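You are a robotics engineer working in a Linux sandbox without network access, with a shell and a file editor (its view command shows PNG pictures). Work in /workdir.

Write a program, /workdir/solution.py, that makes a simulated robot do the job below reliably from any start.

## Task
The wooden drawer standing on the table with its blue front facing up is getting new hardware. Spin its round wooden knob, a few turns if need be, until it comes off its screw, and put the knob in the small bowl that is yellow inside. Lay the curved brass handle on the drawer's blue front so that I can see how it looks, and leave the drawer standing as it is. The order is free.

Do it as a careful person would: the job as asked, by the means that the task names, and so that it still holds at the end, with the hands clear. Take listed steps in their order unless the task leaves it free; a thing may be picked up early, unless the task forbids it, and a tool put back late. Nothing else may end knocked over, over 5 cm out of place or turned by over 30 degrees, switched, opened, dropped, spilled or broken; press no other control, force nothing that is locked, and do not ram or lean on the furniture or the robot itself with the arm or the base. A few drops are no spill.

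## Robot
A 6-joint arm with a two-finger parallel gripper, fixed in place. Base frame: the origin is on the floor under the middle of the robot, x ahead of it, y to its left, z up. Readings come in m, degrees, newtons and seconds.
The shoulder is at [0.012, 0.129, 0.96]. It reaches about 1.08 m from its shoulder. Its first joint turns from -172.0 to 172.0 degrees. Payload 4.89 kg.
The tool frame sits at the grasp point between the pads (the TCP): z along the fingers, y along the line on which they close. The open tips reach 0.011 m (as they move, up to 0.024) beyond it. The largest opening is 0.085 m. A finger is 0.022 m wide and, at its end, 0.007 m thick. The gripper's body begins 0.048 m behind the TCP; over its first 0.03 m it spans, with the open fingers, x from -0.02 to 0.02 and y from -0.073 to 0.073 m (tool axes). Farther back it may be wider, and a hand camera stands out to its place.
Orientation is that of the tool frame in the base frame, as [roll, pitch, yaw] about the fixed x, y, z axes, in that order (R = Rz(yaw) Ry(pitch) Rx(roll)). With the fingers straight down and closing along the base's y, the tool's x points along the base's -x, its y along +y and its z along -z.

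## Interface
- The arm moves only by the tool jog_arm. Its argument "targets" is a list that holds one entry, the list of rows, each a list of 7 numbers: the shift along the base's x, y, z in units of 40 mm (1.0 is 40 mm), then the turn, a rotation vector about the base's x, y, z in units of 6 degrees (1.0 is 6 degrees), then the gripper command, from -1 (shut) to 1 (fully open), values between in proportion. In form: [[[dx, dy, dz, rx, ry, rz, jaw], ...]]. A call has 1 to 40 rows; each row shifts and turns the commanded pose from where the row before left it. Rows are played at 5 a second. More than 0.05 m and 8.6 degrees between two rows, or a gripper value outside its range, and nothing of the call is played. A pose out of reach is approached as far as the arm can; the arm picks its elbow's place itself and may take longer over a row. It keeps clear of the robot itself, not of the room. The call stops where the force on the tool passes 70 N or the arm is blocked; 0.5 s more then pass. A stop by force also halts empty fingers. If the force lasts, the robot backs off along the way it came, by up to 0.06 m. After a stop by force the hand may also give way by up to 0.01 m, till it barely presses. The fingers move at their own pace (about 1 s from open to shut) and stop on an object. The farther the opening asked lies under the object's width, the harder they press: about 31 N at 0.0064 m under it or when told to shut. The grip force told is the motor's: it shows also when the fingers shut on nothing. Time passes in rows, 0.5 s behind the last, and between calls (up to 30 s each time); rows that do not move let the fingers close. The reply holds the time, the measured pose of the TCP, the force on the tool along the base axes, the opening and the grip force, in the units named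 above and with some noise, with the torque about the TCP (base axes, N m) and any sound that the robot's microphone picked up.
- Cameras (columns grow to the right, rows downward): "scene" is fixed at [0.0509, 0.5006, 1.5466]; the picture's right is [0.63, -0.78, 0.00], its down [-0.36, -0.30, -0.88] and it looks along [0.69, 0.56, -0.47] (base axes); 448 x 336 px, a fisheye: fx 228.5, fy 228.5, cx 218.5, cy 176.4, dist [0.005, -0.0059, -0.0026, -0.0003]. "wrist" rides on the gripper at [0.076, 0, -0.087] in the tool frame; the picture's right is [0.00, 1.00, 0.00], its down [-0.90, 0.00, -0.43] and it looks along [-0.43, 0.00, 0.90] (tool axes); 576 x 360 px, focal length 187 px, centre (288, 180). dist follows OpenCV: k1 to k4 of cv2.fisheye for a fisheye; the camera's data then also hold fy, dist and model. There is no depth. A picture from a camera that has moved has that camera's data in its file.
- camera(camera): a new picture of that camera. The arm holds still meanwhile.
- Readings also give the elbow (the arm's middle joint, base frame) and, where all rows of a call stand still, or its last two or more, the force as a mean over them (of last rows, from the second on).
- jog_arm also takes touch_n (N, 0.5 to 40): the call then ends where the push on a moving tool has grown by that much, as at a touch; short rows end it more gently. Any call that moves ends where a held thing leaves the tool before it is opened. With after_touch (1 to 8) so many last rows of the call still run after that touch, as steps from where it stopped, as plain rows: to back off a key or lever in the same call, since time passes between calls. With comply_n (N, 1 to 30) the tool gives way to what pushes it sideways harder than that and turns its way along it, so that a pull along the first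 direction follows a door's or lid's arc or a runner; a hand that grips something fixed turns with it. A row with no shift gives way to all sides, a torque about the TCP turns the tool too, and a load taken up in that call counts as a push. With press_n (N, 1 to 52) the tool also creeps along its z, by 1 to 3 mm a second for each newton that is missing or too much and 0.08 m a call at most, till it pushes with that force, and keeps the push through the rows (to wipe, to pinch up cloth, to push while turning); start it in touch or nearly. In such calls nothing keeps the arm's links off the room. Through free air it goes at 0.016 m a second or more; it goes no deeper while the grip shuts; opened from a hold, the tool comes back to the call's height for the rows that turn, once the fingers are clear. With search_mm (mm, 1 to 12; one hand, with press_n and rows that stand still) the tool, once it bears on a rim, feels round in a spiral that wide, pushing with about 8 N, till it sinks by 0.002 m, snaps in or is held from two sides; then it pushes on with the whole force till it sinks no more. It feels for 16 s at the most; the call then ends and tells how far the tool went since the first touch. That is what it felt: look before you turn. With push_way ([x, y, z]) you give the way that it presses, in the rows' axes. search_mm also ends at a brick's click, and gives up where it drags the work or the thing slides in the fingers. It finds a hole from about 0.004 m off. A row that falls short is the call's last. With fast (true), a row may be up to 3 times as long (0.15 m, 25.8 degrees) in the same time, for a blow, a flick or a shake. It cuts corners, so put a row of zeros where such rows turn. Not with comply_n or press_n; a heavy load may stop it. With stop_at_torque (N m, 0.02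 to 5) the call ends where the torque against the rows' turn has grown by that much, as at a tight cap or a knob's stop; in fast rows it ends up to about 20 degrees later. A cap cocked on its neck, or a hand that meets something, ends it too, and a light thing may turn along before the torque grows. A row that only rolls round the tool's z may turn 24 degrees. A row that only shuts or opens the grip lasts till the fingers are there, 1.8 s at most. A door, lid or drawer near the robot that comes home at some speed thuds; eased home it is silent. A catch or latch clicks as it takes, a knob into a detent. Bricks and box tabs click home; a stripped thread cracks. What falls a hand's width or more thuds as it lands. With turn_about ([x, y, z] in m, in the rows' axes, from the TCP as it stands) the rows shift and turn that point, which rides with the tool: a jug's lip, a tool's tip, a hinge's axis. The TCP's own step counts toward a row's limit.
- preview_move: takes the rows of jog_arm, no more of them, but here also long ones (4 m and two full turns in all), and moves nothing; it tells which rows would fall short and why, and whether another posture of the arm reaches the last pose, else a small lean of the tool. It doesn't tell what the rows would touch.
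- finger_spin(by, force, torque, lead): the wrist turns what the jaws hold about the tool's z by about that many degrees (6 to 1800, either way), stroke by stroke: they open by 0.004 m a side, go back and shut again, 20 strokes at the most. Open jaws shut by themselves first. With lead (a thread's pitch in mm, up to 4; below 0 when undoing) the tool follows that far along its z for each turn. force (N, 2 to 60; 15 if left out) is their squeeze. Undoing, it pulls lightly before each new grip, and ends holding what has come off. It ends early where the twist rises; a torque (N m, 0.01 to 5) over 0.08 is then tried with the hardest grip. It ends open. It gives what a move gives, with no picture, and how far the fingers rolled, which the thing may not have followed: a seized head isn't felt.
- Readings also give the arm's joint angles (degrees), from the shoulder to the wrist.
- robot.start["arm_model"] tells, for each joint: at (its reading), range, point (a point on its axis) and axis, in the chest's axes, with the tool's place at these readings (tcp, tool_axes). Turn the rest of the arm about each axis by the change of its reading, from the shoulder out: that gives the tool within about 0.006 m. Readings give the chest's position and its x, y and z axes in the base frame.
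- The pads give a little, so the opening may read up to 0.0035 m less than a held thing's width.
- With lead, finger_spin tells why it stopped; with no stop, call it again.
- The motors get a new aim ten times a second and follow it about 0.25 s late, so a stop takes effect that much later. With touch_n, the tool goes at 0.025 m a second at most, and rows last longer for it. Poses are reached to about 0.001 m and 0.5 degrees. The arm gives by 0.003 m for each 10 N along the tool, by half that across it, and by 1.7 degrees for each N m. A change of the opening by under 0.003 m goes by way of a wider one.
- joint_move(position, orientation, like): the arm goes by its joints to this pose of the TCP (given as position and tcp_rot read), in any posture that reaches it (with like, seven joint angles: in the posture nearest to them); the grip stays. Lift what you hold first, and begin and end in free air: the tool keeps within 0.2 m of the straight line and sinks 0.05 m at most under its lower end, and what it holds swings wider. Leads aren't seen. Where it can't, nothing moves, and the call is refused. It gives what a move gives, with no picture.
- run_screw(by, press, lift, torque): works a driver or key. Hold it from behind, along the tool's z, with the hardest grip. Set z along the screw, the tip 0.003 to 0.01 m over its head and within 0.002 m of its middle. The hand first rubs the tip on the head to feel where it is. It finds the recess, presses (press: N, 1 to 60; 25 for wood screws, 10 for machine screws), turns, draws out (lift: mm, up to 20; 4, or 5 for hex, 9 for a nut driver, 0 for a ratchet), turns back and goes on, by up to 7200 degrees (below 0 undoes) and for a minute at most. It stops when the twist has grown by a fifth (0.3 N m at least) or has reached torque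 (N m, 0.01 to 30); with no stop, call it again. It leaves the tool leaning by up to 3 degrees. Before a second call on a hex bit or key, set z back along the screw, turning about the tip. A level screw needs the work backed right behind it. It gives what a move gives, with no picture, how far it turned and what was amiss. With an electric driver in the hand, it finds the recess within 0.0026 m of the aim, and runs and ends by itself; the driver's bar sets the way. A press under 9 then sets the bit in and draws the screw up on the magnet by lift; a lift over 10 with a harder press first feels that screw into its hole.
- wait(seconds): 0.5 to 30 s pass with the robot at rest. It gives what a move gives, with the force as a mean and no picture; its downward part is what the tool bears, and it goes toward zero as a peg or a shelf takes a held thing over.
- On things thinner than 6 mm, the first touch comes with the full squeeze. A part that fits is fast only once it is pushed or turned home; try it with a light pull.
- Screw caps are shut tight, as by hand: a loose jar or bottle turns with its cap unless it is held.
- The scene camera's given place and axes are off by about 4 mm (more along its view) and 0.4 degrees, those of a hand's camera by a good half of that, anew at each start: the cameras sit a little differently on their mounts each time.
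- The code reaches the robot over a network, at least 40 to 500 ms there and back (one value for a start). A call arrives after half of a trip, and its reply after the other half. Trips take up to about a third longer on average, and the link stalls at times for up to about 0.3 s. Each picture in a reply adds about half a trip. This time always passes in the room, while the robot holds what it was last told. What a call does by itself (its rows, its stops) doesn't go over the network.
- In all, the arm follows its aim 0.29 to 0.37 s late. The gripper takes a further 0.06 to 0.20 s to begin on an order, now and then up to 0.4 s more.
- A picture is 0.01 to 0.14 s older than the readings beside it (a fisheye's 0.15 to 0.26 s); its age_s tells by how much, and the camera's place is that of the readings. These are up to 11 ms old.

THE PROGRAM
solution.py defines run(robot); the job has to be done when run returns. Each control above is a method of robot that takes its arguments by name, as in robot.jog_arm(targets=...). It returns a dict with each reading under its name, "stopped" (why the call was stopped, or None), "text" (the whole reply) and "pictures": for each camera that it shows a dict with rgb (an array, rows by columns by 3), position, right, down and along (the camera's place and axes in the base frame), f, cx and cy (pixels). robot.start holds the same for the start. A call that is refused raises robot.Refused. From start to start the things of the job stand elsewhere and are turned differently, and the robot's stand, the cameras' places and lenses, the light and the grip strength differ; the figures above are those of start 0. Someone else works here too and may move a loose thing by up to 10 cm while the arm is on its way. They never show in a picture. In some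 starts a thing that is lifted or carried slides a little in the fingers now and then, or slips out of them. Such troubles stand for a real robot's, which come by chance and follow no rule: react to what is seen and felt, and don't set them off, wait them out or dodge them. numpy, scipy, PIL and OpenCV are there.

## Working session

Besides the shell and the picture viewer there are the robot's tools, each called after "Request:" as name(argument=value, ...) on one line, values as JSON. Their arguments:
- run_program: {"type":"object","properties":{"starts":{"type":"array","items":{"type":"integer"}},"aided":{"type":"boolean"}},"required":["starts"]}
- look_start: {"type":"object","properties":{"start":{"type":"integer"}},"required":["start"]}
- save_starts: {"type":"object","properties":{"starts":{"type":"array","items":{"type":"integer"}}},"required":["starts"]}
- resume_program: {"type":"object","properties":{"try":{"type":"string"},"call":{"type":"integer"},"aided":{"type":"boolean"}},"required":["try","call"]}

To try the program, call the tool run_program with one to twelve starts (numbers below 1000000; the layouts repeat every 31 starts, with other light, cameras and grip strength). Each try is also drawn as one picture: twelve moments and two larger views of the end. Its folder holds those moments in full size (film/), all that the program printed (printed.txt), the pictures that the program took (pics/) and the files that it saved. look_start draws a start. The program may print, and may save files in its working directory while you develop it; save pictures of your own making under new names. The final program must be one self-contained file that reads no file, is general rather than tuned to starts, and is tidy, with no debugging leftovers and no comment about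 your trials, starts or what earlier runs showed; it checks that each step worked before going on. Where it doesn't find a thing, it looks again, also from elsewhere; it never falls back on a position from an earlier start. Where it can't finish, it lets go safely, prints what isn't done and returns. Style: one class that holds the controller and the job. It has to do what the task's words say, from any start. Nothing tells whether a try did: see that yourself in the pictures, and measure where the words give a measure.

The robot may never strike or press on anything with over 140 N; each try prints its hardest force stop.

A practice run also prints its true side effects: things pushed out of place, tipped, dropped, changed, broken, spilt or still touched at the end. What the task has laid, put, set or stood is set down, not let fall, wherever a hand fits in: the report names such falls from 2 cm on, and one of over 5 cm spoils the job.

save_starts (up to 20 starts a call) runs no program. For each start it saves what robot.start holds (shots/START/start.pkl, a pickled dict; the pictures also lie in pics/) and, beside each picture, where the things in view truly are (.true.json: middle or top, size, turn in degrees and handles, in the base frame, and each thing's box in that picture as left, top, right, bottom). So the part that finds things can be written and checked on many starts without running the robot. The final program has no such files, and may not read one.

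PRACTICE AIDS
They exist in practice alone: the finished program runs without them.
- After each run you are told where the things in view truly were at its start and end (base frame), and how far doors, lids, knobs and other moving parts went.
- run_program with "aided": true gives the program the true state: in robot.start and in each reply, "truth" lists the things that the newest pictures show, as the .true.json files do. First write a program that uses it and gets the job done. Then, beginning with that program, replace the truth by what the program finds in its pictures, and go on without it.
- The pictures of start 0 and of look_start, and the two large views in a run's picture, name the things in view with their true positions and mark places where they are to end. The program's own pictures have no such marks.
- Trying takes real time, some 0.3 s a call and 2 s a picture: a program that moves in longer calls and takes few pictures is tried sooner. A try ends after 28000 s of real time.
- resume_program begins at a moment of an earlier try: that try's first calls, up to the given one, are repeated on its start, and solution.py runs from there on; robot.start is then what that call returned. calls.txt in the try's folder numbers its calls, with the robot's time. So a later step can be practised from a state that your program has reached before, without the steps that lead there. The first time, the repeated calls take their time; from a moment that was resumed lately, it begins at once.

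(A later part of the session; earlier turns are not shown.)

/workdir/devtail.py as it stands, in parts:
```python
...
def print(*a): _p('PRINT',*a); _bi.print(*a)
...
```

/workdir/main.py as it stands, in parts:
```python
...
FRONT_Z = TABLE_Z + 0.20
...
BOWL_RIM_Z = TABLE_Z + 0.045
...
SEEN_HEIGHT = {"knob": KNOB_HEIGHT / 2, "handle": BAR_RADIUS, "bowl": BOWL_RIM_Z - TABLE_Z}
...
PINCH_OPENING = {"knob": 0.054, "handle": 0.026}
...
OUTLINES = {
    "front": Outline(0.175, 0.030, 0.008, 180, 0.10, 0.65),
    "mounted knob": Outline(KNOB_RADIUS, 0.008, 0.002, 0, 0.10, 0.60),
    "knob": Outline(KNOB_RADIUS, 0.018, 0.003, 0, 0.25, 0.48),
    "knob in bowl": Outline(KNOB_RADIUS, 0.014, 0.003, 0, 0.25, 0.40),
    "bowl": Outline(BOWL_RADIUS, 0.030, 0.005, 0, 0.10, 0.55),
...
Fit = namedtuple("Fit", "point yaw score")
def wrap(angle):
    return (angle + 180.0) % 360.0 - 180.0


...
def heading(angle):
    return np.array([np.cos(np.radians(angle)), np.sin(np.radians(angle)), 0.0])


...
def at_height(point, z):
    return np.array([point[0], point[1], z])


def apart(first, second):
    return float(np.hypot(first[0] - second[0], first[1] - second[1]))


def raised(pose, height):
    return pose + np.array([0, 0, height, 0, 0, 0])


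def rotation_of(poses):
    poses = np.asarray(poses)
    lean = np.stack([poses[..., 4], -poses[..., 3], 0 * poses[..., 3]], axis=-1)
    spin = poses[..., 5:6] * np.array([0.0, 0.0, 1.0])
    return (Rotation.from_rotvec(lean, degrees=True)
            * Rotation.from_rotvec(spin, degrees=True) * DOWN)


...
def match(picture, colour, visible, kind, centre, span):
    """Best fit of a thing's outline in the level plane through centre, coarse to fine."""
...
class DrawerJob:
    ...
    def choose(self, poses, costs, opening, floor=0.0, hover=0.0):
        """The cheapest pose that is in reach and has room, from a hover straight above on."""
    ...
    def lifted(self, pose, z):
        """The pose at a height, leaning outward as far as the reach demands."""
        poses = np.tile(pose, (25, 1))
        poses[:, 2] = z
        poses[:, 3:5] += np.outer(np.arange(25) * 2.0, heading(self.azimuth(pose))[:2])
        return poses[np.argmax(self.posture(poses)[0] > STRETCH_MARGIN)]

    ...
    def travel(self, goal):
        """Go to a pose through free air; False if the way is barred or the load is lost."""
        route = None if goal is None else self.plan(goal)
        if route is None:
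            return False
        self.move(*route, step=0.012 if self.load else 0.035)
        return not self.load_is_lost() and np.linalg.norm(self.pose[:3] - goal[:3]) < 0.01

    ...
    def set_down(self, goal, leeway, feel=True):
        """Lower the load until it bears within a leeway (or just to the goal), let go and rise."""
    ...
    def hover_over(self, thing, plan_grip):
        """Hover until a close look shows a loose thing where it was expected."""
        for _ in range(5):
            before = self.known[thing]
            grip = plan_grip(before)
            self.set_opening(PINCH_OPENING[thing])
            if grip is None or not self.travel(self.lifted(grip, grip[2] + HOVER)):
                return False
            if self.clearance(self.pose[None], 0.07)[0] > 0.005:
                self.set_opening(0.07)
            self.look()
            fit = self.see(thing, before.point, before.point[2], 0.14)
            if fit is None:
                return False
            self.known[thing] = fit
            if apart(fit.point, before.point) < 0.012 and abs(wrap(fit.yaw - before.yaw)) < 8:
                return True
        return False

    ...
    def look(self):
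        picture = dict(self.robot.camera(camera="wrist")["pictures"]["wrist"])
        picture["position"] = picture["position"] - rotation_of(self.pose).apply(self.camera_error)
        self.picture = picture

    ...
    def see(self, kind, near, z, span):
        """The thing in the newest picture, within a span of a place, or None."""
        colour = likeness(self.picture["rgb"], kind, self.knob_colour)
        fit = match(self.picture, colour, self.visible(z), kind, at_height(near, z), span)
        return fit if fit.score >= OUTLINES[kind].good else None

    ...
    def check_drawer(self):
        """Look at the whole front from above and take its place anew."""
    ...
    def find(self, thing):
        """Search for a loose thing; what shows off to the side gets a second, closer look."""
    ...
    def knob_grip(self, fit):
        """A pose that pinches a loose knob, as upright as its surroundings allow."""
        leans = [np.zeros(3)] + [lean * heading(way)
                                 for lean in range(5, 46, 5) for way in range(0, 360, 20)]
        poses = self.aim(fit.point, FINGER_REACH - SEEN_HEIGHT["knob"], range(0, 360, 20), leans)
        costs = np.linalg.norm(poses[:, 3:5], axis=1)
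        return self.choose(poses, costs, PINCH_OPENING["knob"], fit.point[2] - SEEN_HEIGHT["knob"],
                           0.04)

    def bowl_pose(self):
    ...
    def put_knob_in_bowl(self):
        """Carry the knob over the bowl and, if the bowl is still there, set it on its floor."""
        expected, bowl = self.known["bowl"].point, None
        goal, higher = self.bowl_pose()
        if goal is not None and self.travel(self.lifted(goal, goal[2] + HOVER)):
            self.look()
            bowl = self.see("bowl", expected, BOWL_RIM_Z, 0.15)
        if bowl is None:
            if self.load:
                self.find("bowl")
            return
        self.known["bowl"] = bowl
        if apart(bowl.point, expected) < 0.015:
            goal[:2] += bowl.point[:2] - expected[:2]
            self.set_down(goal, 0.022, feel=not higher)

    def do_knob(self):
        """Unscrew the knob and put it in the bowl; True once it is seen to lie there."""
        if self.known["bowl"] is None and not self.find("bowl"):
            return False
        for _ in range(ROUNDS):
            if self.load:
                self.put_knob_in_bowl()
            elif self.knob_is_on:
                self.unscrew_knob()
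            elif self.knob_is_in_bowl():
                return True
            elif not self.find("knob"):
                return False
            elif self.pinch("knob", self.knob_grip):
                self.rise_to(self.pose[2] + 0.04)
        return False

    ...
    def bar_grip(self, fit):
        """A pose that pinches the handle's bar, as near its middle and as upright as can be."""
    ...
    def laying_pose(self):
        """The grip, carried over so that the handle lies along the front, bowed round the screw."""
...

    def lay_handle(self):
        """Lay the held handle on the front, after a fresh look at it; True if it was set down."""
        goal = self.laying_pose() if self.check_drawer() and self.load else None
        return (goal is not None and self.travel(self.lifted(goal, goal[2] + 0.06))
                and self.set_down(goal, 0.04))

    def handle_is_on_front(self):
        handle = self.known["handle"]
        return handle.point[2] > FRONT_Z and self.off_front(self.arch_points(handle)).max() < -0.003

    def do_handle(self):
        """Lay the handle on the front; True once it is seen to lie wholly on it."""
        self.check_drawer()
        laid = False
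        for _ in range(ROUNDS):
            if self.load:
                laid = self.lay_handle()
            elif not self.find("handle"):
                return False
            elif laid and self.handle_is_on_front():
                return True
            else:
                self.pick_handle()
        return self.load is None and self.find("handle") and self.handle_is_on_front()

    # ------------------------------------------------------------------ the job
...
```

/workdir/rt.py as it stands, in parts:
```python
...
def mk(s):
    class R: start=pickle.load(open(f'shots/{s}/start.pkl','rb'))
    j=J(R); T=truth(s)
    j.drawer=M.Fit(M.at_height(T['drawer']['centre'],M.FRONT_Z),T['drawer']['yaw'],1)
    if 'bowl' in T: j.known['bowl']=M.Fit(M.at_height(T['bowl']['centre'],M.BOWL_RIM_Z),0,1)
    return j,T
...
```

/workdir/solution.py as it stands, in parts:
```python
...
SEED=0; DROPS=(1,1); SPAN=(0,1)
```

```bash
cd /workdir; for s in 2 9 5 12; do echo "=== $s"; grep -n -E "TRUTH|PRINT|fit|stopped" runs/014_start$s/trace.txt | sed -n '9,75p' | sed -E "s/array|\(|\)|'err',//g" | cut -c1-130; done
```

```text
=== 2
27:19 finger_spin   t=216 [0.659, 0.5442, 0.9982] [-179.    0.    1.] q 46.7 -148.7 F [-0.5, 0.0, -0.2] w 0.0327 33.3 ['fingers ro
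33:PRINT The knob is not in the fingers; looking for it.
37:   fit bowl [0.3372 0.8318 0.805 ] 0.0 score 0.93  [ 1.2, -0.2], 150.0
38:   fit knob in bowl [0.3603 0.8469 0.789 ] 0.0 score 0.00  [24.3, 14.9], 150.0
41:   fit knob [0.6247 0.7977 0.775 ] 0.0 score 0.66  [8.7, 2.7], -133.0
44:   fit knob [0.6169 0.7965 0.775 ] 0.0 score 0.73  [0.9, 1.5], -133.0
49:   fit bowl [0.3372 0.8326 0.805 ] 0.0 score 0.93  [1.2, 0.6], 150.0
50:   fit knob in bowl [0.3601 0.8464 0.789 ] 0.0 score 0.00  [24.1, 14.4], 150.0
53:   fit knob [0.6164 0.796  0.775 ] 0.0 score 0.74  [0.4, 1. ], -133.0
58:   fit bowl [0.3372 0.8326 0.805 ] 0.0 score 0.93  [1.2, 0.6], 150.0
59:   fit knob in bowl [0.3596 0.847  0.789 ] 0.0 score 0.00  [23.6, 15. ], 150.0
62:   fit knob [0.6164 0.7965 0.775 ] 0.0 score 0.75  [0.4, 1.5], -133.0
67:   fit bowl [0.3372 0.8318 0.805 ] 0.0 score 0.93  [ 1.2, -0.2], 150.0
68:   fit knob in bowl [0.3329 0.8082 0.789 ] 0.0 score 0.00  [ -3.1, -23.8], 150.0
71:   fit knob [0.6169 0.796  0.775 ] 0.0 score 0.74  [0.9, 1. ], -133.0
76:   fit bowl [0.3372 0.8326 0.805 ] 0.0 score 0.93  [1.2, 0.6], 150.0
77:   fit knob in bowl [0.3606 0.8465 0.789 ] 0.0 score 0.00  [24.6, 14.5], 150.0
80:   fit knob [0.6164 0.796  0.775 ] 0.0 score 0.74  [0.4, 1. ], -133.0
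85:   fit bowl [0.3372 0.8318 0.805 ] 0.0 score 0.93  [ 1.2, -0.2], 150.0
86:   fit knob in bowl [0.3602 0.8435 0.789 ] 0.0 score 0.00  [24.2, 11.5], 150.0
89:   fit knob [0.6169 0.796  0.775 ] 0.0 score 0.74  [0.9, 1. ], -133.0
94:   fit bowl [0.3372 0.8318 0.805 ] 0.0 score 0.93  [ 1.2, -0.2], 150.0
95:   fit knob in bowl [0.36   0.8432 0.789 ] 0.0 score 0.00  [24. , 11.2], 150.0
98:   fit knob [0.6169 0.7965 0.775 ] 0.0 score 0.74  [0.9, 1.5], -133.0
103:   fit bowl [0.3372 0.8318 0.805 ] 0.0 score 0.93  [ 1.2, -0.2], 150.0
104:   fit knob in bowl [0.36   0.8462 0.789 ] 0.0 score 0.00  [24. , 14.2], 150.0
107:   fit knob [0.6169 0.7965 0.775 ] 0.0 score 0.75  [0.9, 1.5], -133.0
112:   fit bowl [0.3372 0.8326 0.805 ] 0.0 score 0.93  [1.2, 0.6], 150.0
113:   fit knob in bowl [0.3596 0.8469 0.789 ] 0.0 score 0.00  [23.6, 14.9], 150.0
116:   fit knob [0.6169 0.796  0.775 ] 0.0 score 0.75  [0.9, 1. ], -133.0
121:   fit bowl [0.3372 0.8318 0.805 ] 0.0 score 0.93  [ 1.2, -0.2], 150.0
122:   fit knob in bowl [0.3611 0.8469 0.789 ] 0.0 score 0.00  [25.1, 14.9], 150.0
125:   fit knob [0.6169 0.7967 0.775 ] 0.0 score 0.75  [0.9, 1.7], -133.0
130:   fit bowl [0.3372 0.8318 0.805 ] 0.0 score 0.93  [ 1.2, -0.2], 150.0
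131:   fit knob in bowl [0.3627 0.8451 0.789 ] 0.0 score 0.00  [26.7, 13.1], 150.0
134:   fit knob [0.6164 0.7963 0.775 ] 0.0 score 0.75  [0.4, 1.3], -133.0
139:   fit bowl [0.3372 0.8318 0.805 ] 0.0 score 0.93  [ 1.2, -0.2], 150.0
140:   fit knob in bowl [0.3601 0.8469 0.789 ] 0.0 score 0.00  [24.1, 14.9], 150.0
143:   fit knob [0.6169 0.7967 0.775 ] 0.0 score 0.73  [0.9, 1.7], -133.0
145:PRINT Not done: it was not seen that the knob is in the bowl.
149:   fit front [0.6592 0.5429 0.96  ] 168.4 score 0.90  [ 1.2, -2.1], -12.0
152:   fit handle [0.8435 0.3754 0.7648] 132.9 score 0.86  [3.5, 0.4], 132.0
157:   fit handle [0.8424 0.3767 0.7648] 132.9 score 0.89  [2.4, 1.7], 132.0
162:112 jog_arm 34 2 t=391 [0.8297, 0.366, 0.7838] [-180.   -0.  -47.] q 48.9 -116.4 F [0.3, 0.2, -0.1] w 0.0262 0.0 ['stopped in 
169:PRINT The handle is not in the fingers; looking for it.
173:   fit front [0.6592 0.5429 0.96  ] 169.2 score 0.89  [ 1.2, -2.1], -12.0
176:   fit handle [0.7482 0.3941 0.9648] 156.3 score 0.48  [-90.8,  18.1], 135.0
179:   fit handle [0.7307 0.4327 0.9648] 117.1 score 0.49  [-108.3,   56.7], 135.0
182:   fit handle [0.8446 0.3767 0.7648] 137.1 score 0.67  [5.6, 0.7], 135.0
185:   fit handle [0.8416 0.3762 0.7648] 136.3 score 0.88  [2.6, 0.2], 135.0
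190:   fit handle [0.8409 0.3776 0.7648] 135.9 score 0.89  [1.9, 1.6], 135.0
195:138 jog_arm 35 2 t=450 [0.8298, 0.3659, 0.7838] [-180.    0.  -44.] q 48.7 -119.3 F [0.2, -0.4, 0.2] w 0.026 0.1 ['stopped in 
203:   fit front [0.6592 0.5429 0.96  ] 168.8 score 0.83  [ 1.2, -2.1], -12.0
207:149 jog_arm 35 2 t=484 [0.6649, 0.5755, 0.9845] [180.   0. 169.] q 39.4 45.3 F [-0.1, 0.6, 0.1] w 0.0095 32.5 ['stopped in row
214:   fit handle [0.6644 0.5592 0.9648] 350.8 score 0.83  [ 1.4, -1.8], -11.0
215:PRINT Done: the handle lies on the drawer's front.
=== 9
26:   TRUTH knob [0.613, 0.486, 0.979] -> [0.612, 0.486, 0.985] 128.0 1
27:18 finger_spin   t=214 [0.6121, 0.4866, 0.9996] [-180.   -0.    0.] q 66.8 -149.3 F [-0.5, -0.7, 0.7] w 0.0324 30.9 ['fingers r
33:PRINT The knob is not in the fingers; looking for it.
37:   fit bowl [0.3175 0.6955 0.805 ] 0.0 score 0.92  [-1.5, -1.5], -5.0
38:   fit knob in bowl [0.3138 0.6948 0.789 ] 0.0 score 0.00  [-5.2, -2.2], -5.0
41:   fit knob [0.3134 0.6253 0.775 ] 0.0 score 0.75  [-1.6, -4.7], 161.0
44:   fit knob [0.3134 0.6253 0.775 ] 0.0 score 0.72  [-1.6, -4.7], 161.0
49:   fit bowl [0.3175 0.6963 0.805 ] 0.0 score 0.92  [-1.5, -0.7], -5.0
50:   fit knob in bowl [0.3144 0.6735 0.789 ] 0.0 score 0.00  [ -4.6, -23.5], -5.0
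53:   fit knob [0.3134 0.6253 0.775 ] 0.0 score 0.79  [-1.6, -4.7], 161.0
58:   fit bowl [0.3183 0.6963 0.805 ] 0.0 score 0.92  [-0.7, -0.7], -5.0
59:   fit knob in bowl [0.3126 0.6792 0.789 ] 0.0 score 0.00  [ -6.4, -17.8], -5.0
62:   fit knob [0.3134 0.6253 0.775 ] 0.0 score 0.80  [-1.6, -4.7], 161.0
67:   fit bowl [0.3183 0.6963 0.805 ] 0.0 score 0.92  [-0.7, -0.7], -5.0
68:   fit knob in bowl [0.3341 0.6815 0.789 ] 0.0 score 0.00  [ 15.1, -15.5], -5.0
71:   fit knob [0.3134 0.6253 0.775 ] 0.0 score 0.81  [-1.6, -4.7], 161.0
76:   fit bowl [0.3183 0.6963 0.805 ] 0.0 score 0.92  [-0.7, -0.7], -5.0
77:   fit knob in bowl [0.3236 0.6896 0.789 ] 0.0 score 0.00  [ 4.6, -7.4], -5.0
80:   fit knob [0.3134 0.6253 0.775 ] 0.0 score 0.83  [-1.6, -4.7], 161.0
85:   fit bowl [0.3183 0.6963 0.805 ] 0.0 score 0.92  [-0.7, -0.7], -5.0
86:   fit knob in bowl [0.3398 0.7106 0.789 ] 0.0 score 0.00  [20.8, 13.6], -5.0
89:   fit knob [0.3134 0.6253 0.775 ] 0.0 score 0.83  [-1.6, -4.7], 161.0
94:   fit bowl [0.3183 0.6963 0.805 ] 0.0 score 0.91  [-0.7, -0.7], -5.0
95:   fit knob in bowl [0.3206 0.6986 0.789 ] 0.0 score 0.00  [1.6, 1.6], -5.0
98:   fit knob [0.3134 0.6253 0.775 ] 0.0 score 0.84  [-1.6, -4.7], 161.0
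103:   fit bowl [0.3175 0.6955 0.805 ] 0.0 score 0.92  [-1.5, -1.5], -5.0
104:   fit knob in bowl [0.3138 0.7008 0.789 ] 0.0 score 0.00  [-5.2,  3.8], -5.0
107:   fit knob [0.3134 0.6253 0.775 ] 0.0 score 0.83  [-1.6, -4.7], 161.0
112:   fit bowl [0.3175 0.6963 0.805 ] 0.0 score 0.92  [-1.5, -0.7], -5.0
113:   fit knob in bowl [0.303  0.7106 0.789 ] 0.0 score 0.00  [-16. ,  13.6], -5.0
116:   fit knob [0.3134 0.6253 0.775 ] 0.0 score 0.76  [-1.6, -4.7], 161.0
121:   fit bowl [0.3175 0.6955 0.805 ] 0.0 score 0.92  [-1.5, -1.5], -5.0
122:   fit knob in bowl [0.3168 0.6978 0.789 ] 0.0 score 0.00  [-2.2,  0.8], -5.0
125:   fit knob [0.3134 0.6253 0.775 ] 0.0 score 0.81  [-1.6, -4.7], 161.0
130:   fit bowl [0.3183 0.6963 0.805 ] 0.0 score 0.92  [-0.7, -0.7], -5.0
131:   fit knob in bowl [0.3206 0.6896 0.789 ] 0.0 score 0.00  [ 1.6, -7.4], -5.0
134:   fit knob [0.3134 0.6253 0.775 ] 0.0 score 0.82  [-1.6, -4.7], 161.0
139:   fit bowl [0.3183 0.6963 0.805 ] 0.0 score 0.91  [-0.7, -0.7], -5.0
140:   fit knob in bowl [0.3146 0.6785 0.789 ] 0.0 score 0.00  [ -4.4, -18.5], -5.0
143:   fit knob [0.3129 0.6253 0.775 ] 0.0 score 0.83  [-2.1, -4.7], 161.0
145:PRINT Not done: it was not seen that the knob is in the bowl.
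149:   fit front [0.6115 0.4862 0.96  ] 70.8 score 0.89  [-1.5,  0.2], 71.0
152:   fit handle [0.7993 0.3779 0.7648] 55.1 score 0.81  [ 1.3, -2.1], 55.0
157:   fit handle [0.799  0.379  0.7648] 54.9 score 0.87  [ 1., -1.], 55.0
161:110 jog_arm 34 2 t=361 [0.7845, 0.3886, 0.7839] [-180.    0. -126.] q 58.1 -35.7 F [-0.2, 0.9, -0.1] w 0.0262 0.0 ['stopped in
167:PRINT The handle is not in the fingers; looking for it.
171:   fit front [0.6127 0.4862 0.96  ] 70.8 score 0.90  [-0.3,  0.2], 71.0
174:   fit handle [0.8335 0.3917 0.9648] 232.9 score 0.33  [160.5, -60.3], -69.0
177:   fit handle [0.5406 0.3217 0.9648] 344.9 score 0.38  [-132.4, -130.3], -69.0
180:   fit handle [0.3179 0.695  0.7648] 188.2 score 0.39  [-355.1,  243. ], -69.0
183:   fit handle [0.6835 0.4321 0.7648] 158.0 score 0.37  [ 10.5, -19.9], -69.0
186:   fit handle [0.2543 0.5383 0.7648] 78.0 score 0.36  [-418.7,   86.3], -69.0
189:   fit handle [0.7589 1.0185 0.7648] 192.0 score 0.29  [ 85.9, 566.5], -69.0
192:   fit handle [0.3498 0.7264 0.7648] 301.6 score 0.38  [-323.2,  274.4], -69.0
195:   fit handle [1.0125 0.0782 0.7648] 32.9 score 0.44  [ 339.5, -373.8], -69.0
198:   fit handle [0.7823 1.0625 0.7648] 290.2 score 0.28  [109.3, 610.5], -69.0
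201:   fit handle [0.7044 0.6847 0.7648] 332.9 score 0.27  [ 31.4, 232.7], -69.0
204:   fit handle [0.3466 0.7575 0.7648] 170.8 score 0.34  [-326.4,  305.5], -69.0
208:   fit handle [0.8473 0.0155 0.7648] 317.1 score 0.32  [ 174.3, -436.5], -69.0
209:PRINT Not done: it was not seen that the handle lies on the drawer's front.
=== 5
24:16 finger_spin   t=214 [0.5999, 0.4848, 1.0001] [-179.   -0.    2.] q 69.6 -150.5 F [1.1, 0.1, -0.9] w 0.0319 38.0 ['fingers ro
30:PRINT The knob is not in the fingers; looking for it.
34:   fit bowl [0.2171 0.9038 0.805 ] 0.0 score 0.91  [-0.9, -2.2], -4.0
35:   fit knob in bowl [0.1954 0.9187 0.789 ] 0.0 score 0.00  [-22.6,  12.7], -4.0
38:   fit knob [0.0414 1.1091 0.775 ] 0.0 score 0.14  [-552.6,  615.1], -93.0
41:   fit knob [-0.0433  1.1495  0.775 ] 0.0 score 0.22  [-637.3,  655.5], -93.0
44:   fit knob [0.6585 0.7167 0.775 ] 0.0 score 0.22  [ 64.5, 222.7], -93.0
47:   fit knob [0.7396 0.6732 0.775 ] 0.0 score 0.32  [145.6, 179.2], -93.0
50:   fit knob [0.6802 0.7382 0.775 ] 0.0 score 0.36  [ 86.2, 244.2], -93.0
53:   fit knob [0.5934 0.4928 0.975 ] 0.0 score 0.85  [-0.6, -1.2], -93.0
58:   fit knob [0.5946 0.4946 0.975 ] 0.0 score 0.85  [0.6, 0.6], -93.0
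62:44 jog_arm 34 2 t=268 [0.5944, 0.4943, 0.98] [-180.    0. -140.] q 70.2 -7.6 F [0.9, -0.3, 0.1] w 0.0541 0.1 ['stopped in row 2
70:   fit bowl [0.2163 0.9038 0.805 ] 0.0 score 0.94  [-1.7, -2.2], -4.0
72:53 jog_arm 34 2 t=300 [0.2157, 0.9041, 0.7909] [-180.    3. -100.] q 25.1 -8.1 F [0.2, -0.3, 1.0] w 0.0323 38.0 ['stopped in ro
79:   fit bowl [0.2171 0.9038 0.805 ] 0.0 score 0.92  [-0.9, -2.2], -4.0
80:   fit knob in bowl [0.2136 0.9008 0.789 ] 0.0 score 0.82  [-4.4, -5.2], -4.0
81:PRINT Done: the knob is in the bowl.
84:   fit front [0.6001 0.4838 0.96  ] 45.1 score 0.88  [ 0.1, -1.2], -134.0
87:   fit handle [0.7116 0.3611 0.7648] 104.9 score 0.74  [ 0.6, -2.9], 105.0
92:   fit handle [0.7111 0.3629 0.7648] 104.1 score 0.85  [ 0.1, -1.1], 105.0
96:71 jog_arm 34 2 t=335 [0.6954, 0.3591, 0.7839] [-180.   -0.  -76.] q 81.5 -85.1 F [0.1, -0.2, 0.2] w 0.0262 0.1 ['stopped in ro
102:PRINT The handle is not in the fingers; looking for it.
106:   fit front [0.5988 0.4825 0.96  ] 45.1 score 0.87  [-1.2, -2.5], -134.0
109:   fit handle [0.8075 0.4065 0.9648] 224.5 score 0.35  [132.5, -48.5], -134.0
112:   fit handle [0.462  0.3598 0.9648] 302.2 score 0.33  [-213. ,  -95.2], -134.0
115:   fit handle [0.2422 0.5686 0.7648] 202.7 score 0.28  [-432.8,  113.6], -134.0
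118:   fit handle [0.671  0.4516 0.7648] 223.7 score 0.81  [-4. , -3.4], -134.0
121:   fit handle [0.6735 0.4498 0.7648] 222.9 score 0.52  [-1.5, -5.2], -134.0
126:   fit handle [0.5769 0.2824 0.7648] 317.1 score 0.35  [ -98.1, -172.6], -134.0
129:   fit handle [0.4593 0.3662 0.9648] 311.6 score 0.35  [-215.7,  -88.8], -134.0
132:   fit handle [0.671  0.4516 0.7648] 224.1 score 0.81  [-4. , -3.4], -134.0
135:   fit handle [0.6734 0.4503 0.7648] 222.9 score 0.49  [-1.6, -4.7], -134.0
138:   fit handle [0.9665 0.3897 0.7648] 130.8 score 0.27  [291.5, -65.3], -134.0
141:   fit handle [0.2414 0.569  0.7648] 200.8 score 0.28  [-433.6,  114. ], -134.0
144:   fit handle [0.6711 0.454  0.7648] 224.9 score 0.83  [-3.9, -1. ], -134.0
147:   fit handle [0.6754 0.4516 0.7648] 224.9 score 0.54  [ 0.4, -3.4], -134.0
152:   fit handle [0.5677 0.2903 0.7648] 323.3 score 0.34  [-107.3, -164.7], -134.0
155:   fit handle [0.4605 0.3632 0.9648] 306.7 score 0.36  [-214.5,  -91.8], -134.0
158:   fit handle [0.6715 0.4521 0.7648] 224.1 score 0.81  [-3.5, -2.9], -134.0
161:   fit handle [0.6733 0.4497 0.7648] 222.9 score 0.52  [-1.7, -5.3], -134.0
164:   fit handle [0.9663 0.3894 0.7648] 131.2 score 0.26  [291.3, -65.6], -134.0
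167:   fit handle [0.2432 0.5672 0.7648] 203.1 score 0.29  [-431.8,  112.2], -134.0
170:   fit handle [0.6711 0.4538 0.7648] 224.9 score 0.82  [-3.9, -1.2], -134.0
173:   fit handle [0.6735 0.4502 0.7648] 222.9 score 0.51  [-1.5, -4.8], -134.0
176:   fit handle [1.181  0.3219 0.7648] 42.9 score 0.28  [ 506. , -133.1], -134.0
179:   fit handle [0.6713 0.1585 0.7648] 312.9 score 0.25  [  -3.7, -296.5], -134.0
182:   fit handle [0.6962 1.0797 0.7648] 241.2 score 0.26  [ 21.2, 624.7], -134.0
185:   fit handle [0.2391 0.9283 0.7648] 228.8 score 0.48  [-435.9,  473.3], -134.0
188:   fit handle [0.8133 0.0442 0.7648] 321.6 score 0.33  [ 138.3, -410.8], -134.0
192:   fit handle [0.2133 0.8793 0.7648] 164.5 score 0.38  [-461.7,  424.3], -134.0
193:PRINT Not done: it was not seen that the handle lies on the drawer's front.
=== 12
29:   TRUTH knob [0.626, 0.564, 0.979] -> [0.626, 0.564, 0.985] -11.0 1
30:21 finger_spin   t=216 [0.6262, 0.5642, 0.9998] [-180.   -0.    4.] q 49.7 -149.3 F [0.5, 0.0, -0.8] w 0.0323 37.3 ['fingers ro
36:PRINT The knob is not in the fingers; looking for it.
40:   fit bowl [0.3448 0.9495 0.805 ] 0.0 score 0.82  [-1.2, -2.5], -131.0
41:   fit knob in bowl [0.3266 0.9524 0.789 ] 0.0 score 0.00  [-19.4,   0.4], -131.0
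44:   fit knob [0.4549 0.7392 0.775 ] 0.0 score 0.24  [-100.1,   87.2], -72.0
47:   fit knob [0.4881 0.7016 0.775 ] 0.0 score 0.24  [-66.9,  49.6], -72.0
50:   fit knob [0.1301 1.0947 0.775 ] 0.0 score 0.11  [-424.9,  442.7], -72.0
53:   fit knob [0.7468 0.7279 0.775 ] 0.0 score 0.66  [191.8,  75.9], -72.0
56:   fit knob [0.8038 0.6776 0.775 ] 0.0 score 0.35  [248.8,  25.6], -72.0
59:   fit knob [0.4711 0.6629 0.775 ] 0.0 score 0.14  [-83.9,  10.9], -72.0
62:   fit knob [0.2271 0.6932 0.775 ] 0.0 score 0.37  [-327.9,   41.2], -72.0
65:   fit knob [0.5526 0.6487 0.975 ] 0.0 score 0.70  [-2.4, -3.3], -72.0
68:   fit knob [0.5526 0.6498 0.975 ] 0.0 score 0.61  [-2.4, -2.2], -72.0
73:   fit knob [0.5529 0.6505 0.975 ] 0.0 score 0.62  [-2.1, -1.5], -72.0
78:56 jog_arm 35 2 t=281 [0.5523, 0.6521, 0.9801] [-180.   -0. -120.] q 45.5 -16.2 F [0.3, -0.3, 0.2] w 0.0542 0.2 ['stopped in ro
85:   fit bowl [0.3456 0.9507 0.805 ] 0.0 score 0.92  [-0.4, -1.3], -131.0
87:64 jog_arm 35 2 t=306 [0.3457, 0.9459, 0.7928] [-180.   21. -106.] q 24.1 -8.3 F [0.0, -0.7, 0.8] w 0.0337 36.8 ['stopped in ro
89:   TRUTH knob [0.348, 0.95, 0.784] -> [0.352, 0.954, 0.78] -24.0 64
95:   fit bowl [0.3452 0.9493 0.805 ] 0.0 score 0.82  [-0.8, -2.7], -131.0
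96:   fit knob in bowl [0.3499 0.9486 0.789 ] 0.0 score 0.62  [ 3.9, -3.4], -131.0
97:PRINT Done: the knob is in the bowl.
100:   fit front [0.623  0.5617 0.96  ] 108.0 score 0.88  [-3. , -2.3], -73.0
103:   fit handle [0.8444 0.4176 0.7648] 180.0 score 0.74  [-2.6,  1.6], -180.0
106:   fit handle [0.8456 0.4176 0.7648] 180.0 score 0.78  [-1.4,  1.6], -180.0
111:   fit handle [0.8451 0.4176 0.7648] 180.0 score 0.83  [-1.9,  1.6], -180.0
115:84 jog_arm 35 2 t=346 [0.8456, 0.3985, 0.7838] [180.   0.   0.] q 37.6 -161.8 F [0.4, -0.4, 1.0] w 0.0264 0.1 ['stopped in row
122:PRINT The handle is not in the fingers; looking for it.
126:   fit front [0.6211 0.5617 0.96  ] 108.0 score 0.86  [-4.9, -2.3], -73.0
129:   fit handle [0.7534 0.533  0.9648] 186.3 score 0.48  [-125.6,  -43. ], 168.0
132:   fit handle [0.7681 0.5467 0.9648] 190.8 score 0.43  [-110.9,  -29.3], 168.0
135:   fit handle [0.3033 0.6295 0.7648] 122.9 score 0.26  [-575.7,   53.5], 168.0
138:   fit handle [0.8776 0.5781 0.7648] 168.0 score 0.72  [-1.4,  2.1], 168.0
141:   fit handle [0.8782 0.5776 0.7648] 168.0 score 0.78  [-0.8,  1.6], 168.0
146:   fit handle [0.8782 0.5776 0.7648] 168.0 score 0.73  [-0.8,  1.6], 168.0
151:   fit handle [0.8782 0.5776 0.7648] 168.8 score 0.74  [-0.8,  1.6], 168.0
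156:   fit handle [0.8787 0.5776 0.7648] 168.0 score 0.75  [-0.3,  1.6], 168.0
161:   fit handle [0.878  0.5776 0.7648] 168.0 score 0.74  [-1. ,  1.6], 168.0
166:   fit handle [0.8785 0.5771 0.7648] 168.8 score 0.74  [-0.5,  1.1], 168.0
171:   fit handle [0.8785 0.5771 0.7648] 169.2 score 0.75  [-0.5,  1.1], 168.0
176:   fit handle [0.8785 0.5779 0.7648] 168.0 score 0.75  [-0.5,  1.9], 168.0
181:   fit handle [0.8787 0.5774 0.7648] 169.2 score 0.77  [-0.3,  1.4], 168.0
186:   fit handle [0.878  0.5774 0.7648] 168.0 score 0.75  [-1. ,  1.4], 168.0
191:   fit handle [0.878  0.5779 0.7648] 168.0 score 0.74  [-1. ,  1.9], 168.0
196:   fit handle [0.8782 0.5771 0.7648] 168.4 score 0.72  [-0.8,  1.1], 168.0
201:   fit handle [0.8782 0.5771 0.7648] 168.0 score 0.73  [-0.8,  1.1], 168.0
202:PRINT Not done: it was not seen that the handle lies on the drawer's front.
```

```bash
cd /workdir && sed -n '120,152p' runs/014_start12/trace.txt | cut -c1-200; echo; grep -E "TRUTH|PRINT|fit|stopped" runs/014_start1/trace.txt | sed -n '9,50p' | sed -E "s/array|\(|\)|'err',//g" | cut -c1-110; echo; grep -E "TRUTH|PRINT|fit" runs/014_start4/trace.txt | sed -n '8,24p' | sed -E "s/array|\(|\)|'err',//g" | cut -c1-110
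```

```text
89 jog_arm 40  t=362 [0.6726, 0.4921, 1.0727] [ 180.    8. -135.] q 54.6 -16.7 F [0.4, -0.4, 0.1] w 0.0001 27.6 ['heard: thud'] ('LOAD', array([ 206.,   84., -308.]), 0)
90 jog_arm 10  t=365 [0.5936, 0.533, 1.1465] [ 180.   11. -135.] q 56.4 -10.8 F [0.6, 0.2, 0.4] w 0.0001 27.3  ('LOAD', array([ 285.,   43., -382.]), 0)
PRINT The handle is not in the fingers; looking for it.
91 jog_arm 3  t=366 [0.5552, 0.4942, 1.2217] [ 180.   20. -135.] q 67.2 -12.0 F [0.7, -0.3, -0.7] w 0.0001 28.0  
92 jog_arm 1  t=369 [0.5551, 0.4943, 1.222] [ 180.   20. -135.] q 67.1 -12.0 F [0.1, -0.1, -0.5] w 0.0851 0.0  
93 camera #23
   fit front [0.6211 0.5617 0.96  ] 108.0 score 0.86 ('err', array([-4.9, -2.3]), -73.0)
94 jog_arm 2  t=371 [0.5694, 0.5076, 1.1974] [-180.    8. -135.] q 51.4 -11.4 F [0.6, -1.0, 0.0] w 0.0851 0.1  
95 camera #24
   fit handle [0.7534 0.533  0.9648] 186.3 score 0.48 ('err', array([-125.6,  -43. ]), 168.0)
96 jog_arm 2  t=373 [0.5992, 0.5392, 1.1987] [ 180.    8. -135.] q 37.4 -10.2 F [0.5, 0.0, -1.1] w 0.0851 0.0  
97 camera #25
   fit handle [0.7681 0.5467 0.9648] 190.8 score 0.43 ('err', array([-110.9,  -29.3]), 168.0)
98 jog_arm 8  t=376 [0.4381, 0.4826, 0.9988] [-180.    8. -128.] q 98.4 -13.1 F [0.7, -0.4, 0.5] w 0.0851 0.1  
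99 camera #26
   fit handle [0.3033 0.6295 0.7648] 122.9 score 0.26 ('err', array([-575.7,   53.5]), 168.0)
100 jog_arm 13  t=381 [0.7462, 0.5843, 0.9952] [ 180.   11. -140.] q 30.3 -8.9 F [0.5, 0.0, 0.1] w 0.0851 0.0  
101 camera #27
   fit handle [0.8776 0.5781 0.7648] 168.0 score 0.72 ('err', array([-1.4,  2.1]), 168.0)
102 jog_arm 4  t=384 [0.8351, 0.5465, 0.9305] [ 180.   17. -145.] q 29.4 -8.6 F [-0.3, 1.1, 0.2] w 0.0851 0.1  
103 camera #28
   fit handle [0.8782 0.5776 0.7648] 168.0 score 0.78 ('err', array([-0.8,  1.6]), 168.0)
104 jog_arm 1  t=386 [0.835, 0.5466, 0.9306] [ 180.   17. -145.] q 29.5 -8.5 F [0.3, -0.5, -1.2] w 0.0263 0.1  
105 jog_arm 2  t=388 [0.8212, 0.5401, 0.989] [-180.   17. -145.] q 28.8 -8.4 F [-0.7, 0.5, -0.3] w 0.0263 0.1  
106 jog_arm 1  t=390 [0.8212, 0.54, 0.9889] [-180.   17. -145.] q 28.7 -8.5 F [0.6, -0.5, -0.2] w 0.0852 0.1  
107 camera #29
   fit handle [0.8782 0.5776 0.7648] 168.0 score 0.73 ('err', array([-0.8,  1.6]), 168.0)
108 jog_arm 1  t=393 [0.8212, 0.54, 0.9889] [-180.   17. -145.] q 28.7 -8.5 F [-0.1, 0.2, 0.1] w 0.0263 0.1  
109 jog_arm 1  t=394 [0.8217, 0.5372, 0.9894] [-180.   17. -145.] q 29.4 -8.6 F [-0.1, 0.2, 0.0] w 0.0261 0.1  
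110 jog_arm 1  t=396 [0.8216, 0.5372, 0.9893] [-180.   17. -145.] q 29.4 -8.6 F [0.3, -0.6, -0.4] w 0.0856 0.1  
111 camera #30
   fit handle [0.8782 0.5776 0.7648] 168.8 score 0.74 ('err', array([-0.8,  1.6]), 168.0)
112 jog_arm 1  t=399 [0.8217, 0.5371, 0.9893] [-180.   17. -145.] q 29.4 -8.6 F [-0.9, 0.4, -0.4] w 0.0263 0.1  

   TRUTH knob [0.681, 0.497, 0.979] -> [0.681, 0.497, 0.984] -69.0 1
18 finger_spin   t=211 [0.6811, 0.497, 0.9989] [180.   0.  -2.] q 49.8 -148.9 F [0.2, -0.2, -1.0] w 0.033 28.5
PRINT The knob is not in the fingers; looking for it.
   fit bowl [0.2941 0.9674 0.805 ] 0.0 score 0.92  [-1.9,  0.4], 76.0
   fit knob in bowl [0.3078 0.9877 0.789 ] 0.0 score 0.00  [11.8, 20.7], 76.0
   fit knob [0.1626 1.0694 0.775 ] 0.0 score 0.25  [ 50.6, 289.4], -28.0
   fit knob [0.1449 1.0736 0.775 ] 0.0 score 0.23  [ 32.9, 293.6], -28.0
   fit knob [0.1559 1.0645 0.775 ] 0.0 score 0.15  [ 43.9, 284.5], -28.0
   fit knob [0.8407 0.643  0.775 ] 0.0 score 0.55  [ 728.7, -137. ], -28.0
   fit knob [0.83   0.6654 0.775 ] 0.0 score 0.33  [ 718. , -114.6], -28.0
   fit knob [0.767  0.7088 0.775 ] 0.0 score 0.17  [655. , -71.2], -28.0
   fit knob [0.7403 0.2569 0.975 ] 0.0 score 0.24  [ 628.3, -523.1], -28.0
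   fit knob [1.0683 0.423  0.775 ] 0.0 score 0.44  [ 956.3, -357. ], -28.0
   fit knob [0.2509 0.5895 0.775 ] 0.0 score 0.53  [ 138.9, -190.5], -28.0
   fit knob [0.1627 0.6855 0.775 ] 0.0 score 0.53  [ 50.7, -94.5], -28.0
   fit knob [0.122  0.7319 0.775 ] 0.0 score 0.49  [ 10. , -48.1], -28.0
   fit knob [0.1009 0.8099 0.775 ] 0.0 score 0.42  [-11.1,  29.9], -28.0
   fit bowl [0.2941 0.9674 0.805 ] 0.0 score 0.92  [-1.9,  0.4], 76.0
   fit knob in bowl [0.276  0.9817 0.789 ] 0.0 score 0.00  [-20. ,  14.7], 76.0
   fit knob [0.1003 0.7757 0.775 ] 0.0 score 0.51  [-11.7,  -4.3], -28.0
   fit knob [0.0883 0.8332 0.775 ] 0.0 score 0.46  [-23.7,  53.2], -28.0
   fit knob [0.1636 1.0721 0.775 ] 0.0 score 0.19  [ 51.6, 292.1], -28.0
   fit knob [0.1569 1.0693 0.775 ] 0.0 score 0.23  [ 44.9, 289.3], -28.0
   fit knob [0.7655 0.7079 0.775 ] 0.0 score 0.14  [653.5, -72.1], -28.0
   fit knob [0.8422 0.6438 0.775 ] 0.0 score 0.50  [ 730.2, -136.2], -28.0
   fit knob [0.8293 0.6668 0.775 ] 0.0 score 0.32  [ 717.3, -113.2], -28.0
   fit knob [0.2511 0.5885 0.775 ] 0.0 score 0.52  [ 139.1, -191.5], -28.0
   fit knob [0.1629 0.6845 0.775 ] 0.0 score 0.55  [ 50.9, -95.5], -28.0
   fit knob [0.1227 0.7297 0.775 ] 0.0 score 0.48  [ 10.7, -50.3], -28.0
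   fit bowl [0.2941 0.9674 0.805 ] 0.0 score 0.92  [-1.9,  0.4], 76.0
   fit knob in bowl [0.2904 0.9727 0.789 ] 0.0 score 0.00  [-5.6,  5.7], 76.0
   fit knob [0.1081 0.8112 0.775 ] 0.0 score 0.49  [-3.9, 31.2], -28.0
   fit knob [0.0968 0.8111 0.775 ] 0.0 score 0.47  [-15.2,  31.1], -28.0
   fit knob [0.1609 1.0668 0.775 ] 0.0 score 0.30  [ 48.9, 286.8], -28.0
   fit knob [0.1436 1.074  0.775 ] 0.0 score 0.26  [ 31.6, 294. ], -28.0
   fit knob [0.7648 0.7091 0.775 ] 0.0 score 0.08  [652.8, -70.9], -28.0
   fit knob [0.8424 0.6426 0.775 ] 0.0 score 0.51  [ 730.4, -137.4], -28.0
   fit knob [0.8299 0.6662 0.775 ] 0.0 score 0.33  [ 717.9, -113.8], -28.0
   fit knob [0.2511 0.5884 0.775 ] 0.0 score 0.52  [ 139.1, -191.6], -28.0
   fit knob [0.1634 0.685  0.775 ] 0.0 score 0.54  [ 51.4, -95. ], -28.0
   fit knob [0.1232 0.7324 0.775 ] 0.0 score 0.49  [ 11.2, -47.6], -28.0
   fit knob [0.0868 0.819  0.775 ] 0.0 score 0.44  [-25.2,  39. ], -28.0

   fit bowl [0.2571 0.9224 0.805 ] 0.0 score 0.85  [ 1.1, -3.6], 74.0
   fit mounted knob [0.7223 0.493  0.982 ] 0.0 score 0.87  [ 1.3, -2. ], -57.0
   fit mounted knob [0.7197 0.4938 0.982 ] 0.0 score 0.87  [-1.3, -1.2], -57.0
   fit mounted knob [0.7213 0.4949 0.982 ] 0.0 score 0.74  [ 0.3, -0.1], -57.0
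   TRUTH knob [0.721, 0.494, 0.979] -> [0.72, 0.495, 0.984] 4.0 1
PRINT The knob is not in the fingers; looking for it.
   fit bowl [0.2563 0.9232 0.805 ] 0.0 score 0.85  [ 0.3, -2.8], 74.0
   fit knob in bowl [0.2436 0.9315 0.789 ] 0.0 score 0.00  [-12.4,   5.5], 74.0
   fit knob [0.0293 1.1422 0.775 ] 0.0 score 0.20  [-192.7,  402.2], -145.0
   fit knob [0.4673 1.2559 0.775 ] 0.0 score 0.30  [245.3, 515.9], -145.0
   fit knob [0.2288 0.7383 0.775 ] 0.0 score 0.67  [ 6.8, -1.7], -145.0
   fit knob [0.2228 0.7395 0.775 ] 0.0 score 0.72  [ 0.8, -0.5], -145.0
   fit knob [0.2228 0.7412 0.775 ] 0.0 score 0.70  [0.8, 1.2], -145.0
   fit bowl [0.2563 0.9244 0.805 ] 0.0 score 0.96  [ 0.3, -1.6], 74.0
   TRUTH knob [0.257, 0.924, 0.784] -> [0.253, 0.927, 0.781] -41.0 72
   fit bowl [0.2563 0.9232 0.805 ] 0.0 score 0.86  [ 0.3, -2.8], 74.0
   fit knob in bowl [0.2503 0.9214 0.789 ] 0.0 score 0.60  [-5.7, -4.6], 74.0
```

```bash
cd /workdir && python3 - <<'EOF'
s=open('main.py').read()
def rep(a,b):
    global s
    assert s.count(a)==1,(s.count(a),a)
    s=s.replace(a,b)
rep('''def raised(pose, height):''','''def agree(kind, fit, other):
    """Was the thing found, and at the same place and turn as in the other fit?"""
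    fold = 360 / (OUTLINES[kind].period or 360)
    return (fit is not None and apart(fit.point, other.point) < 0.012
            and abs(wrap(fold * (fit.yaw - other.yaw))) < 8 * fold)


def raised(pose, height):''')
rep('''            if apart(fit.point, before.point) < 0.012 and abs(wrap(fit.yaw - before.yaw)) < 8:
''','''            if agree(thing, fit, before):
''')
rep('''        expected, bowl = self.known["bowl"].point, None
''','''        expected, bowl = self.known["bowl"], None
''')
rep('''self.see("bowl", expected, BOWL_RIM_Z, 0.15)''','''self.see("bowl", expected.point, BOWL_RIM_Z, 0.15)''')
rep('''        if apart(bowl.point, expected) < 0.015:
            goal[:2] += bowl.point[:2] - expected[:2]
''','''        if agree("bowl", bowl, expected):
            goal[:2] += (bowl.point - expected.point)[:2]
''')
a=s.index('    def lay_handle(self):'); b=s.index('    def handle_is_on_front(self):')
s=s[:a]+'''    def lay_handle(self):
        """Carry the handle over the front and, if that is still there, set it down."""
        expected, goal = self.drawer, self.laying_pose()
        over = None if goal is None else self.lifted(goal, goal[2] + 0.06)
        if not self.travel(over):
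            return False
        self.look()
        in_place = (agree("front", self.see("front", expected.point, FRONT_Z, 0.16), expected)
                    or self.check_drawer() and agree("front", self.drawer, expected))
        return in_place and self.load is not None and self.travel(over) and self.set_down(goal, 0.04)

'''+s[b:]
rep('''        costs = np.linalg.norm(poses[:, 3:5], axis=1)
        return self.choose(poses, costs, PINCH_OPENING["knob"], fit.point[2] - SEEN_HEIGHT["knob"],
                           0.04)
''','''        off_middle = np.pad(0.008 * rotation_of(poses).apply([1, 0, 0])[:, :2], ((0, 0), (0, 4)))
        costs = np.linalg.norm(poses[:, 3:5], axis=1)
        return self.choose(np.vstack([poses, poses + off_middle, poses - off_middle]),
                           np.r_[costs, costs + 20, costs + 20], PINCH_OPENING["knob"],
                           fit.point[2] - SEEN_HEIGHT["knob"], 0.04)
''')
rep('''            elif not self.find("knob"):
                return False
''','''            elif not self.find("knob") or self.knob_grip(self.known["knob"]) is None:
                return False
''')
rep('''            elif laid and self.handle_is_on_front():
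                return True
            else:
''','''            elif laid and self.handle_is_on_front():
                return True
            elif self.bar_grip(self.known["handle"]) is None:
                return self.handle_is_on_front()
            else:
''')
rep('0.003, 0, 0.25, 0.48),','0.003, 0, 0.25, 0.55),')
open('main.py','w').write(s)
EOF
cat > /tmp/t.py <<'EOF'
import sys; sys.path.insert(0,'/workdir')
from rt import *
from main import *
import glob,re
# true-positive and false-positive scores of the loose knob in the drop runs
tp=[];fp=[]
for f in glob.glob('runs/014_*/trace.txt'):
    for l in open(f):
        m=re.match(r"   fit knob \[.*score ([0-9.]+) \('err', array\(\[ *([-0-9.]+) *, *([-0-9.]+)",l)
        if m: (tp if np.hypot(float(m[2]),float(m[3]))<11 else fp).append(float(m[1]))
print(sorted(tp)[:15],sorted(fp)[-15:])
j,T=mk(9); j._pose=np.r_[0.3,0.6,1.0,0,0,60]; j.knob_is_on=False
for d in (0.05,0.056,0.06,0.066,0.072,0.08):
    print(d,[ (lambda g: None if g is None else round(np.hypot(*g[3:5])))(j.knob_grip(Fit(at_height(j.known['bowl'].point+d*heading(a),0.775),0,1))) for a in range(0,360,60)])
for d in (0.01,0.017,0.025,0.04,0.06):
    print('drawer',d,[ (lambda g: None if g is None else round(np.hypot(*g[3:5])))(j.knob_grip(Fit(at_height(j.drawer.point+(d+h)*heading(j.drawer.yaw+a),0.775),0,1))) for a,h in ((0,0.16),(90,0.065),(180,0.16),(270,0.065))])
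EOF
python3 /tmp/t.py
```

```text
[0.5, 0.61, 0.62, 0.66, 0.67, 0.67, 0.69, 0.7, 0.7, 0.7, 0.71, 0.72, 0.72, 0.72, 0.73] [0.53, 0.53, 0.53, 0.53, 0.53, 0.53, 0.54, 0.55, 0.55, 0.55, 0.59, 0.59, 0.6, 0.62, 0.66]
0.05 [None, None, None, None, None, None]
0.056 [None, None, None, None, None, None]
0.06 [None, None, None, None, None, None]
0.066 [0, 0, 0, 0, 0, 0]
0.072 [5, 5, 5, 5, 5, 5]
0.08 [0, 0, 0, 0, 0, 0]
drawer 0.01 [None, None, None, 20]
drawer 0.017 [None, 25, 15, 20]
drawer 0.025 [None, 25, 15, 20]
drawer 0.04 [None, 30, 15, 20]
drawer 0.06 [None, 5, 5, 10]
```

```bash
cd /workdir && python3 - <<'EOF'
s=open('main.py').read()
def rep(a,b):
    global s
    assert s.count(a)==1,(s.count(a),a)
    s=s.replace(a,b)
rep('''        return in_place and self.load is not None and self.travel(over) and self.set_down(goal, 0.04)
''','''        return in_place and self.load and self.travel(over) and self.set_down(goal, 0.04)
''')
open('main.py','w').write(s)
EOF
cat > hook4.py <<'EOF'
def _hook(job):
    # the program's beliefs are shifted, which to it is the same as the thing having been moved
    rng=np.random.default_rng(int(job.state['position'][0]*1e4)+SEED)
    def shifted(f,turn=True): return Fit(f.point+rng.uniform(0.05,0.1)*heading(rng.uniform(0,360)),f.yaw+(rng.uniform(-25,25) if turn else 0),f.score)
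    def once(name,fn):
        orig=getattr(job,name); st={'n':0}
        def w(*a,**k):
            st['n']+=1
            if st['n']==1: _bi.print('INJECT before',name); fn()
            return orig(*a,**k)
        setattr(job,name,w)
    def d(): job.drawer=shifted(job.drawer)
    def b(): job.known['bowl']=shifted(job.known['bowl'],False)
    def h(): job.known['handle']=shifted(job.known['handle'])
    once('unscrew_knob',d); once('put_knob_in_bowl',b); once('pick_handle',h); once('lay_handle',d)
    sp=job.spin; st={'n':0}
    def spin():
        st['n']+=1
        if st['n']==1 and rng.random()<0.5:
            _bi.print('INJECT short spin'); job.state=job.robot.finger_spin(by=-360,force=20,torque=0.3,lead=-0.7); return False
        return sp()
    job.spin=spin
EOF
(cat main.py devtail.py hook4.py; echo "SEED=0") > solution.py
```

```text
(no output)
```

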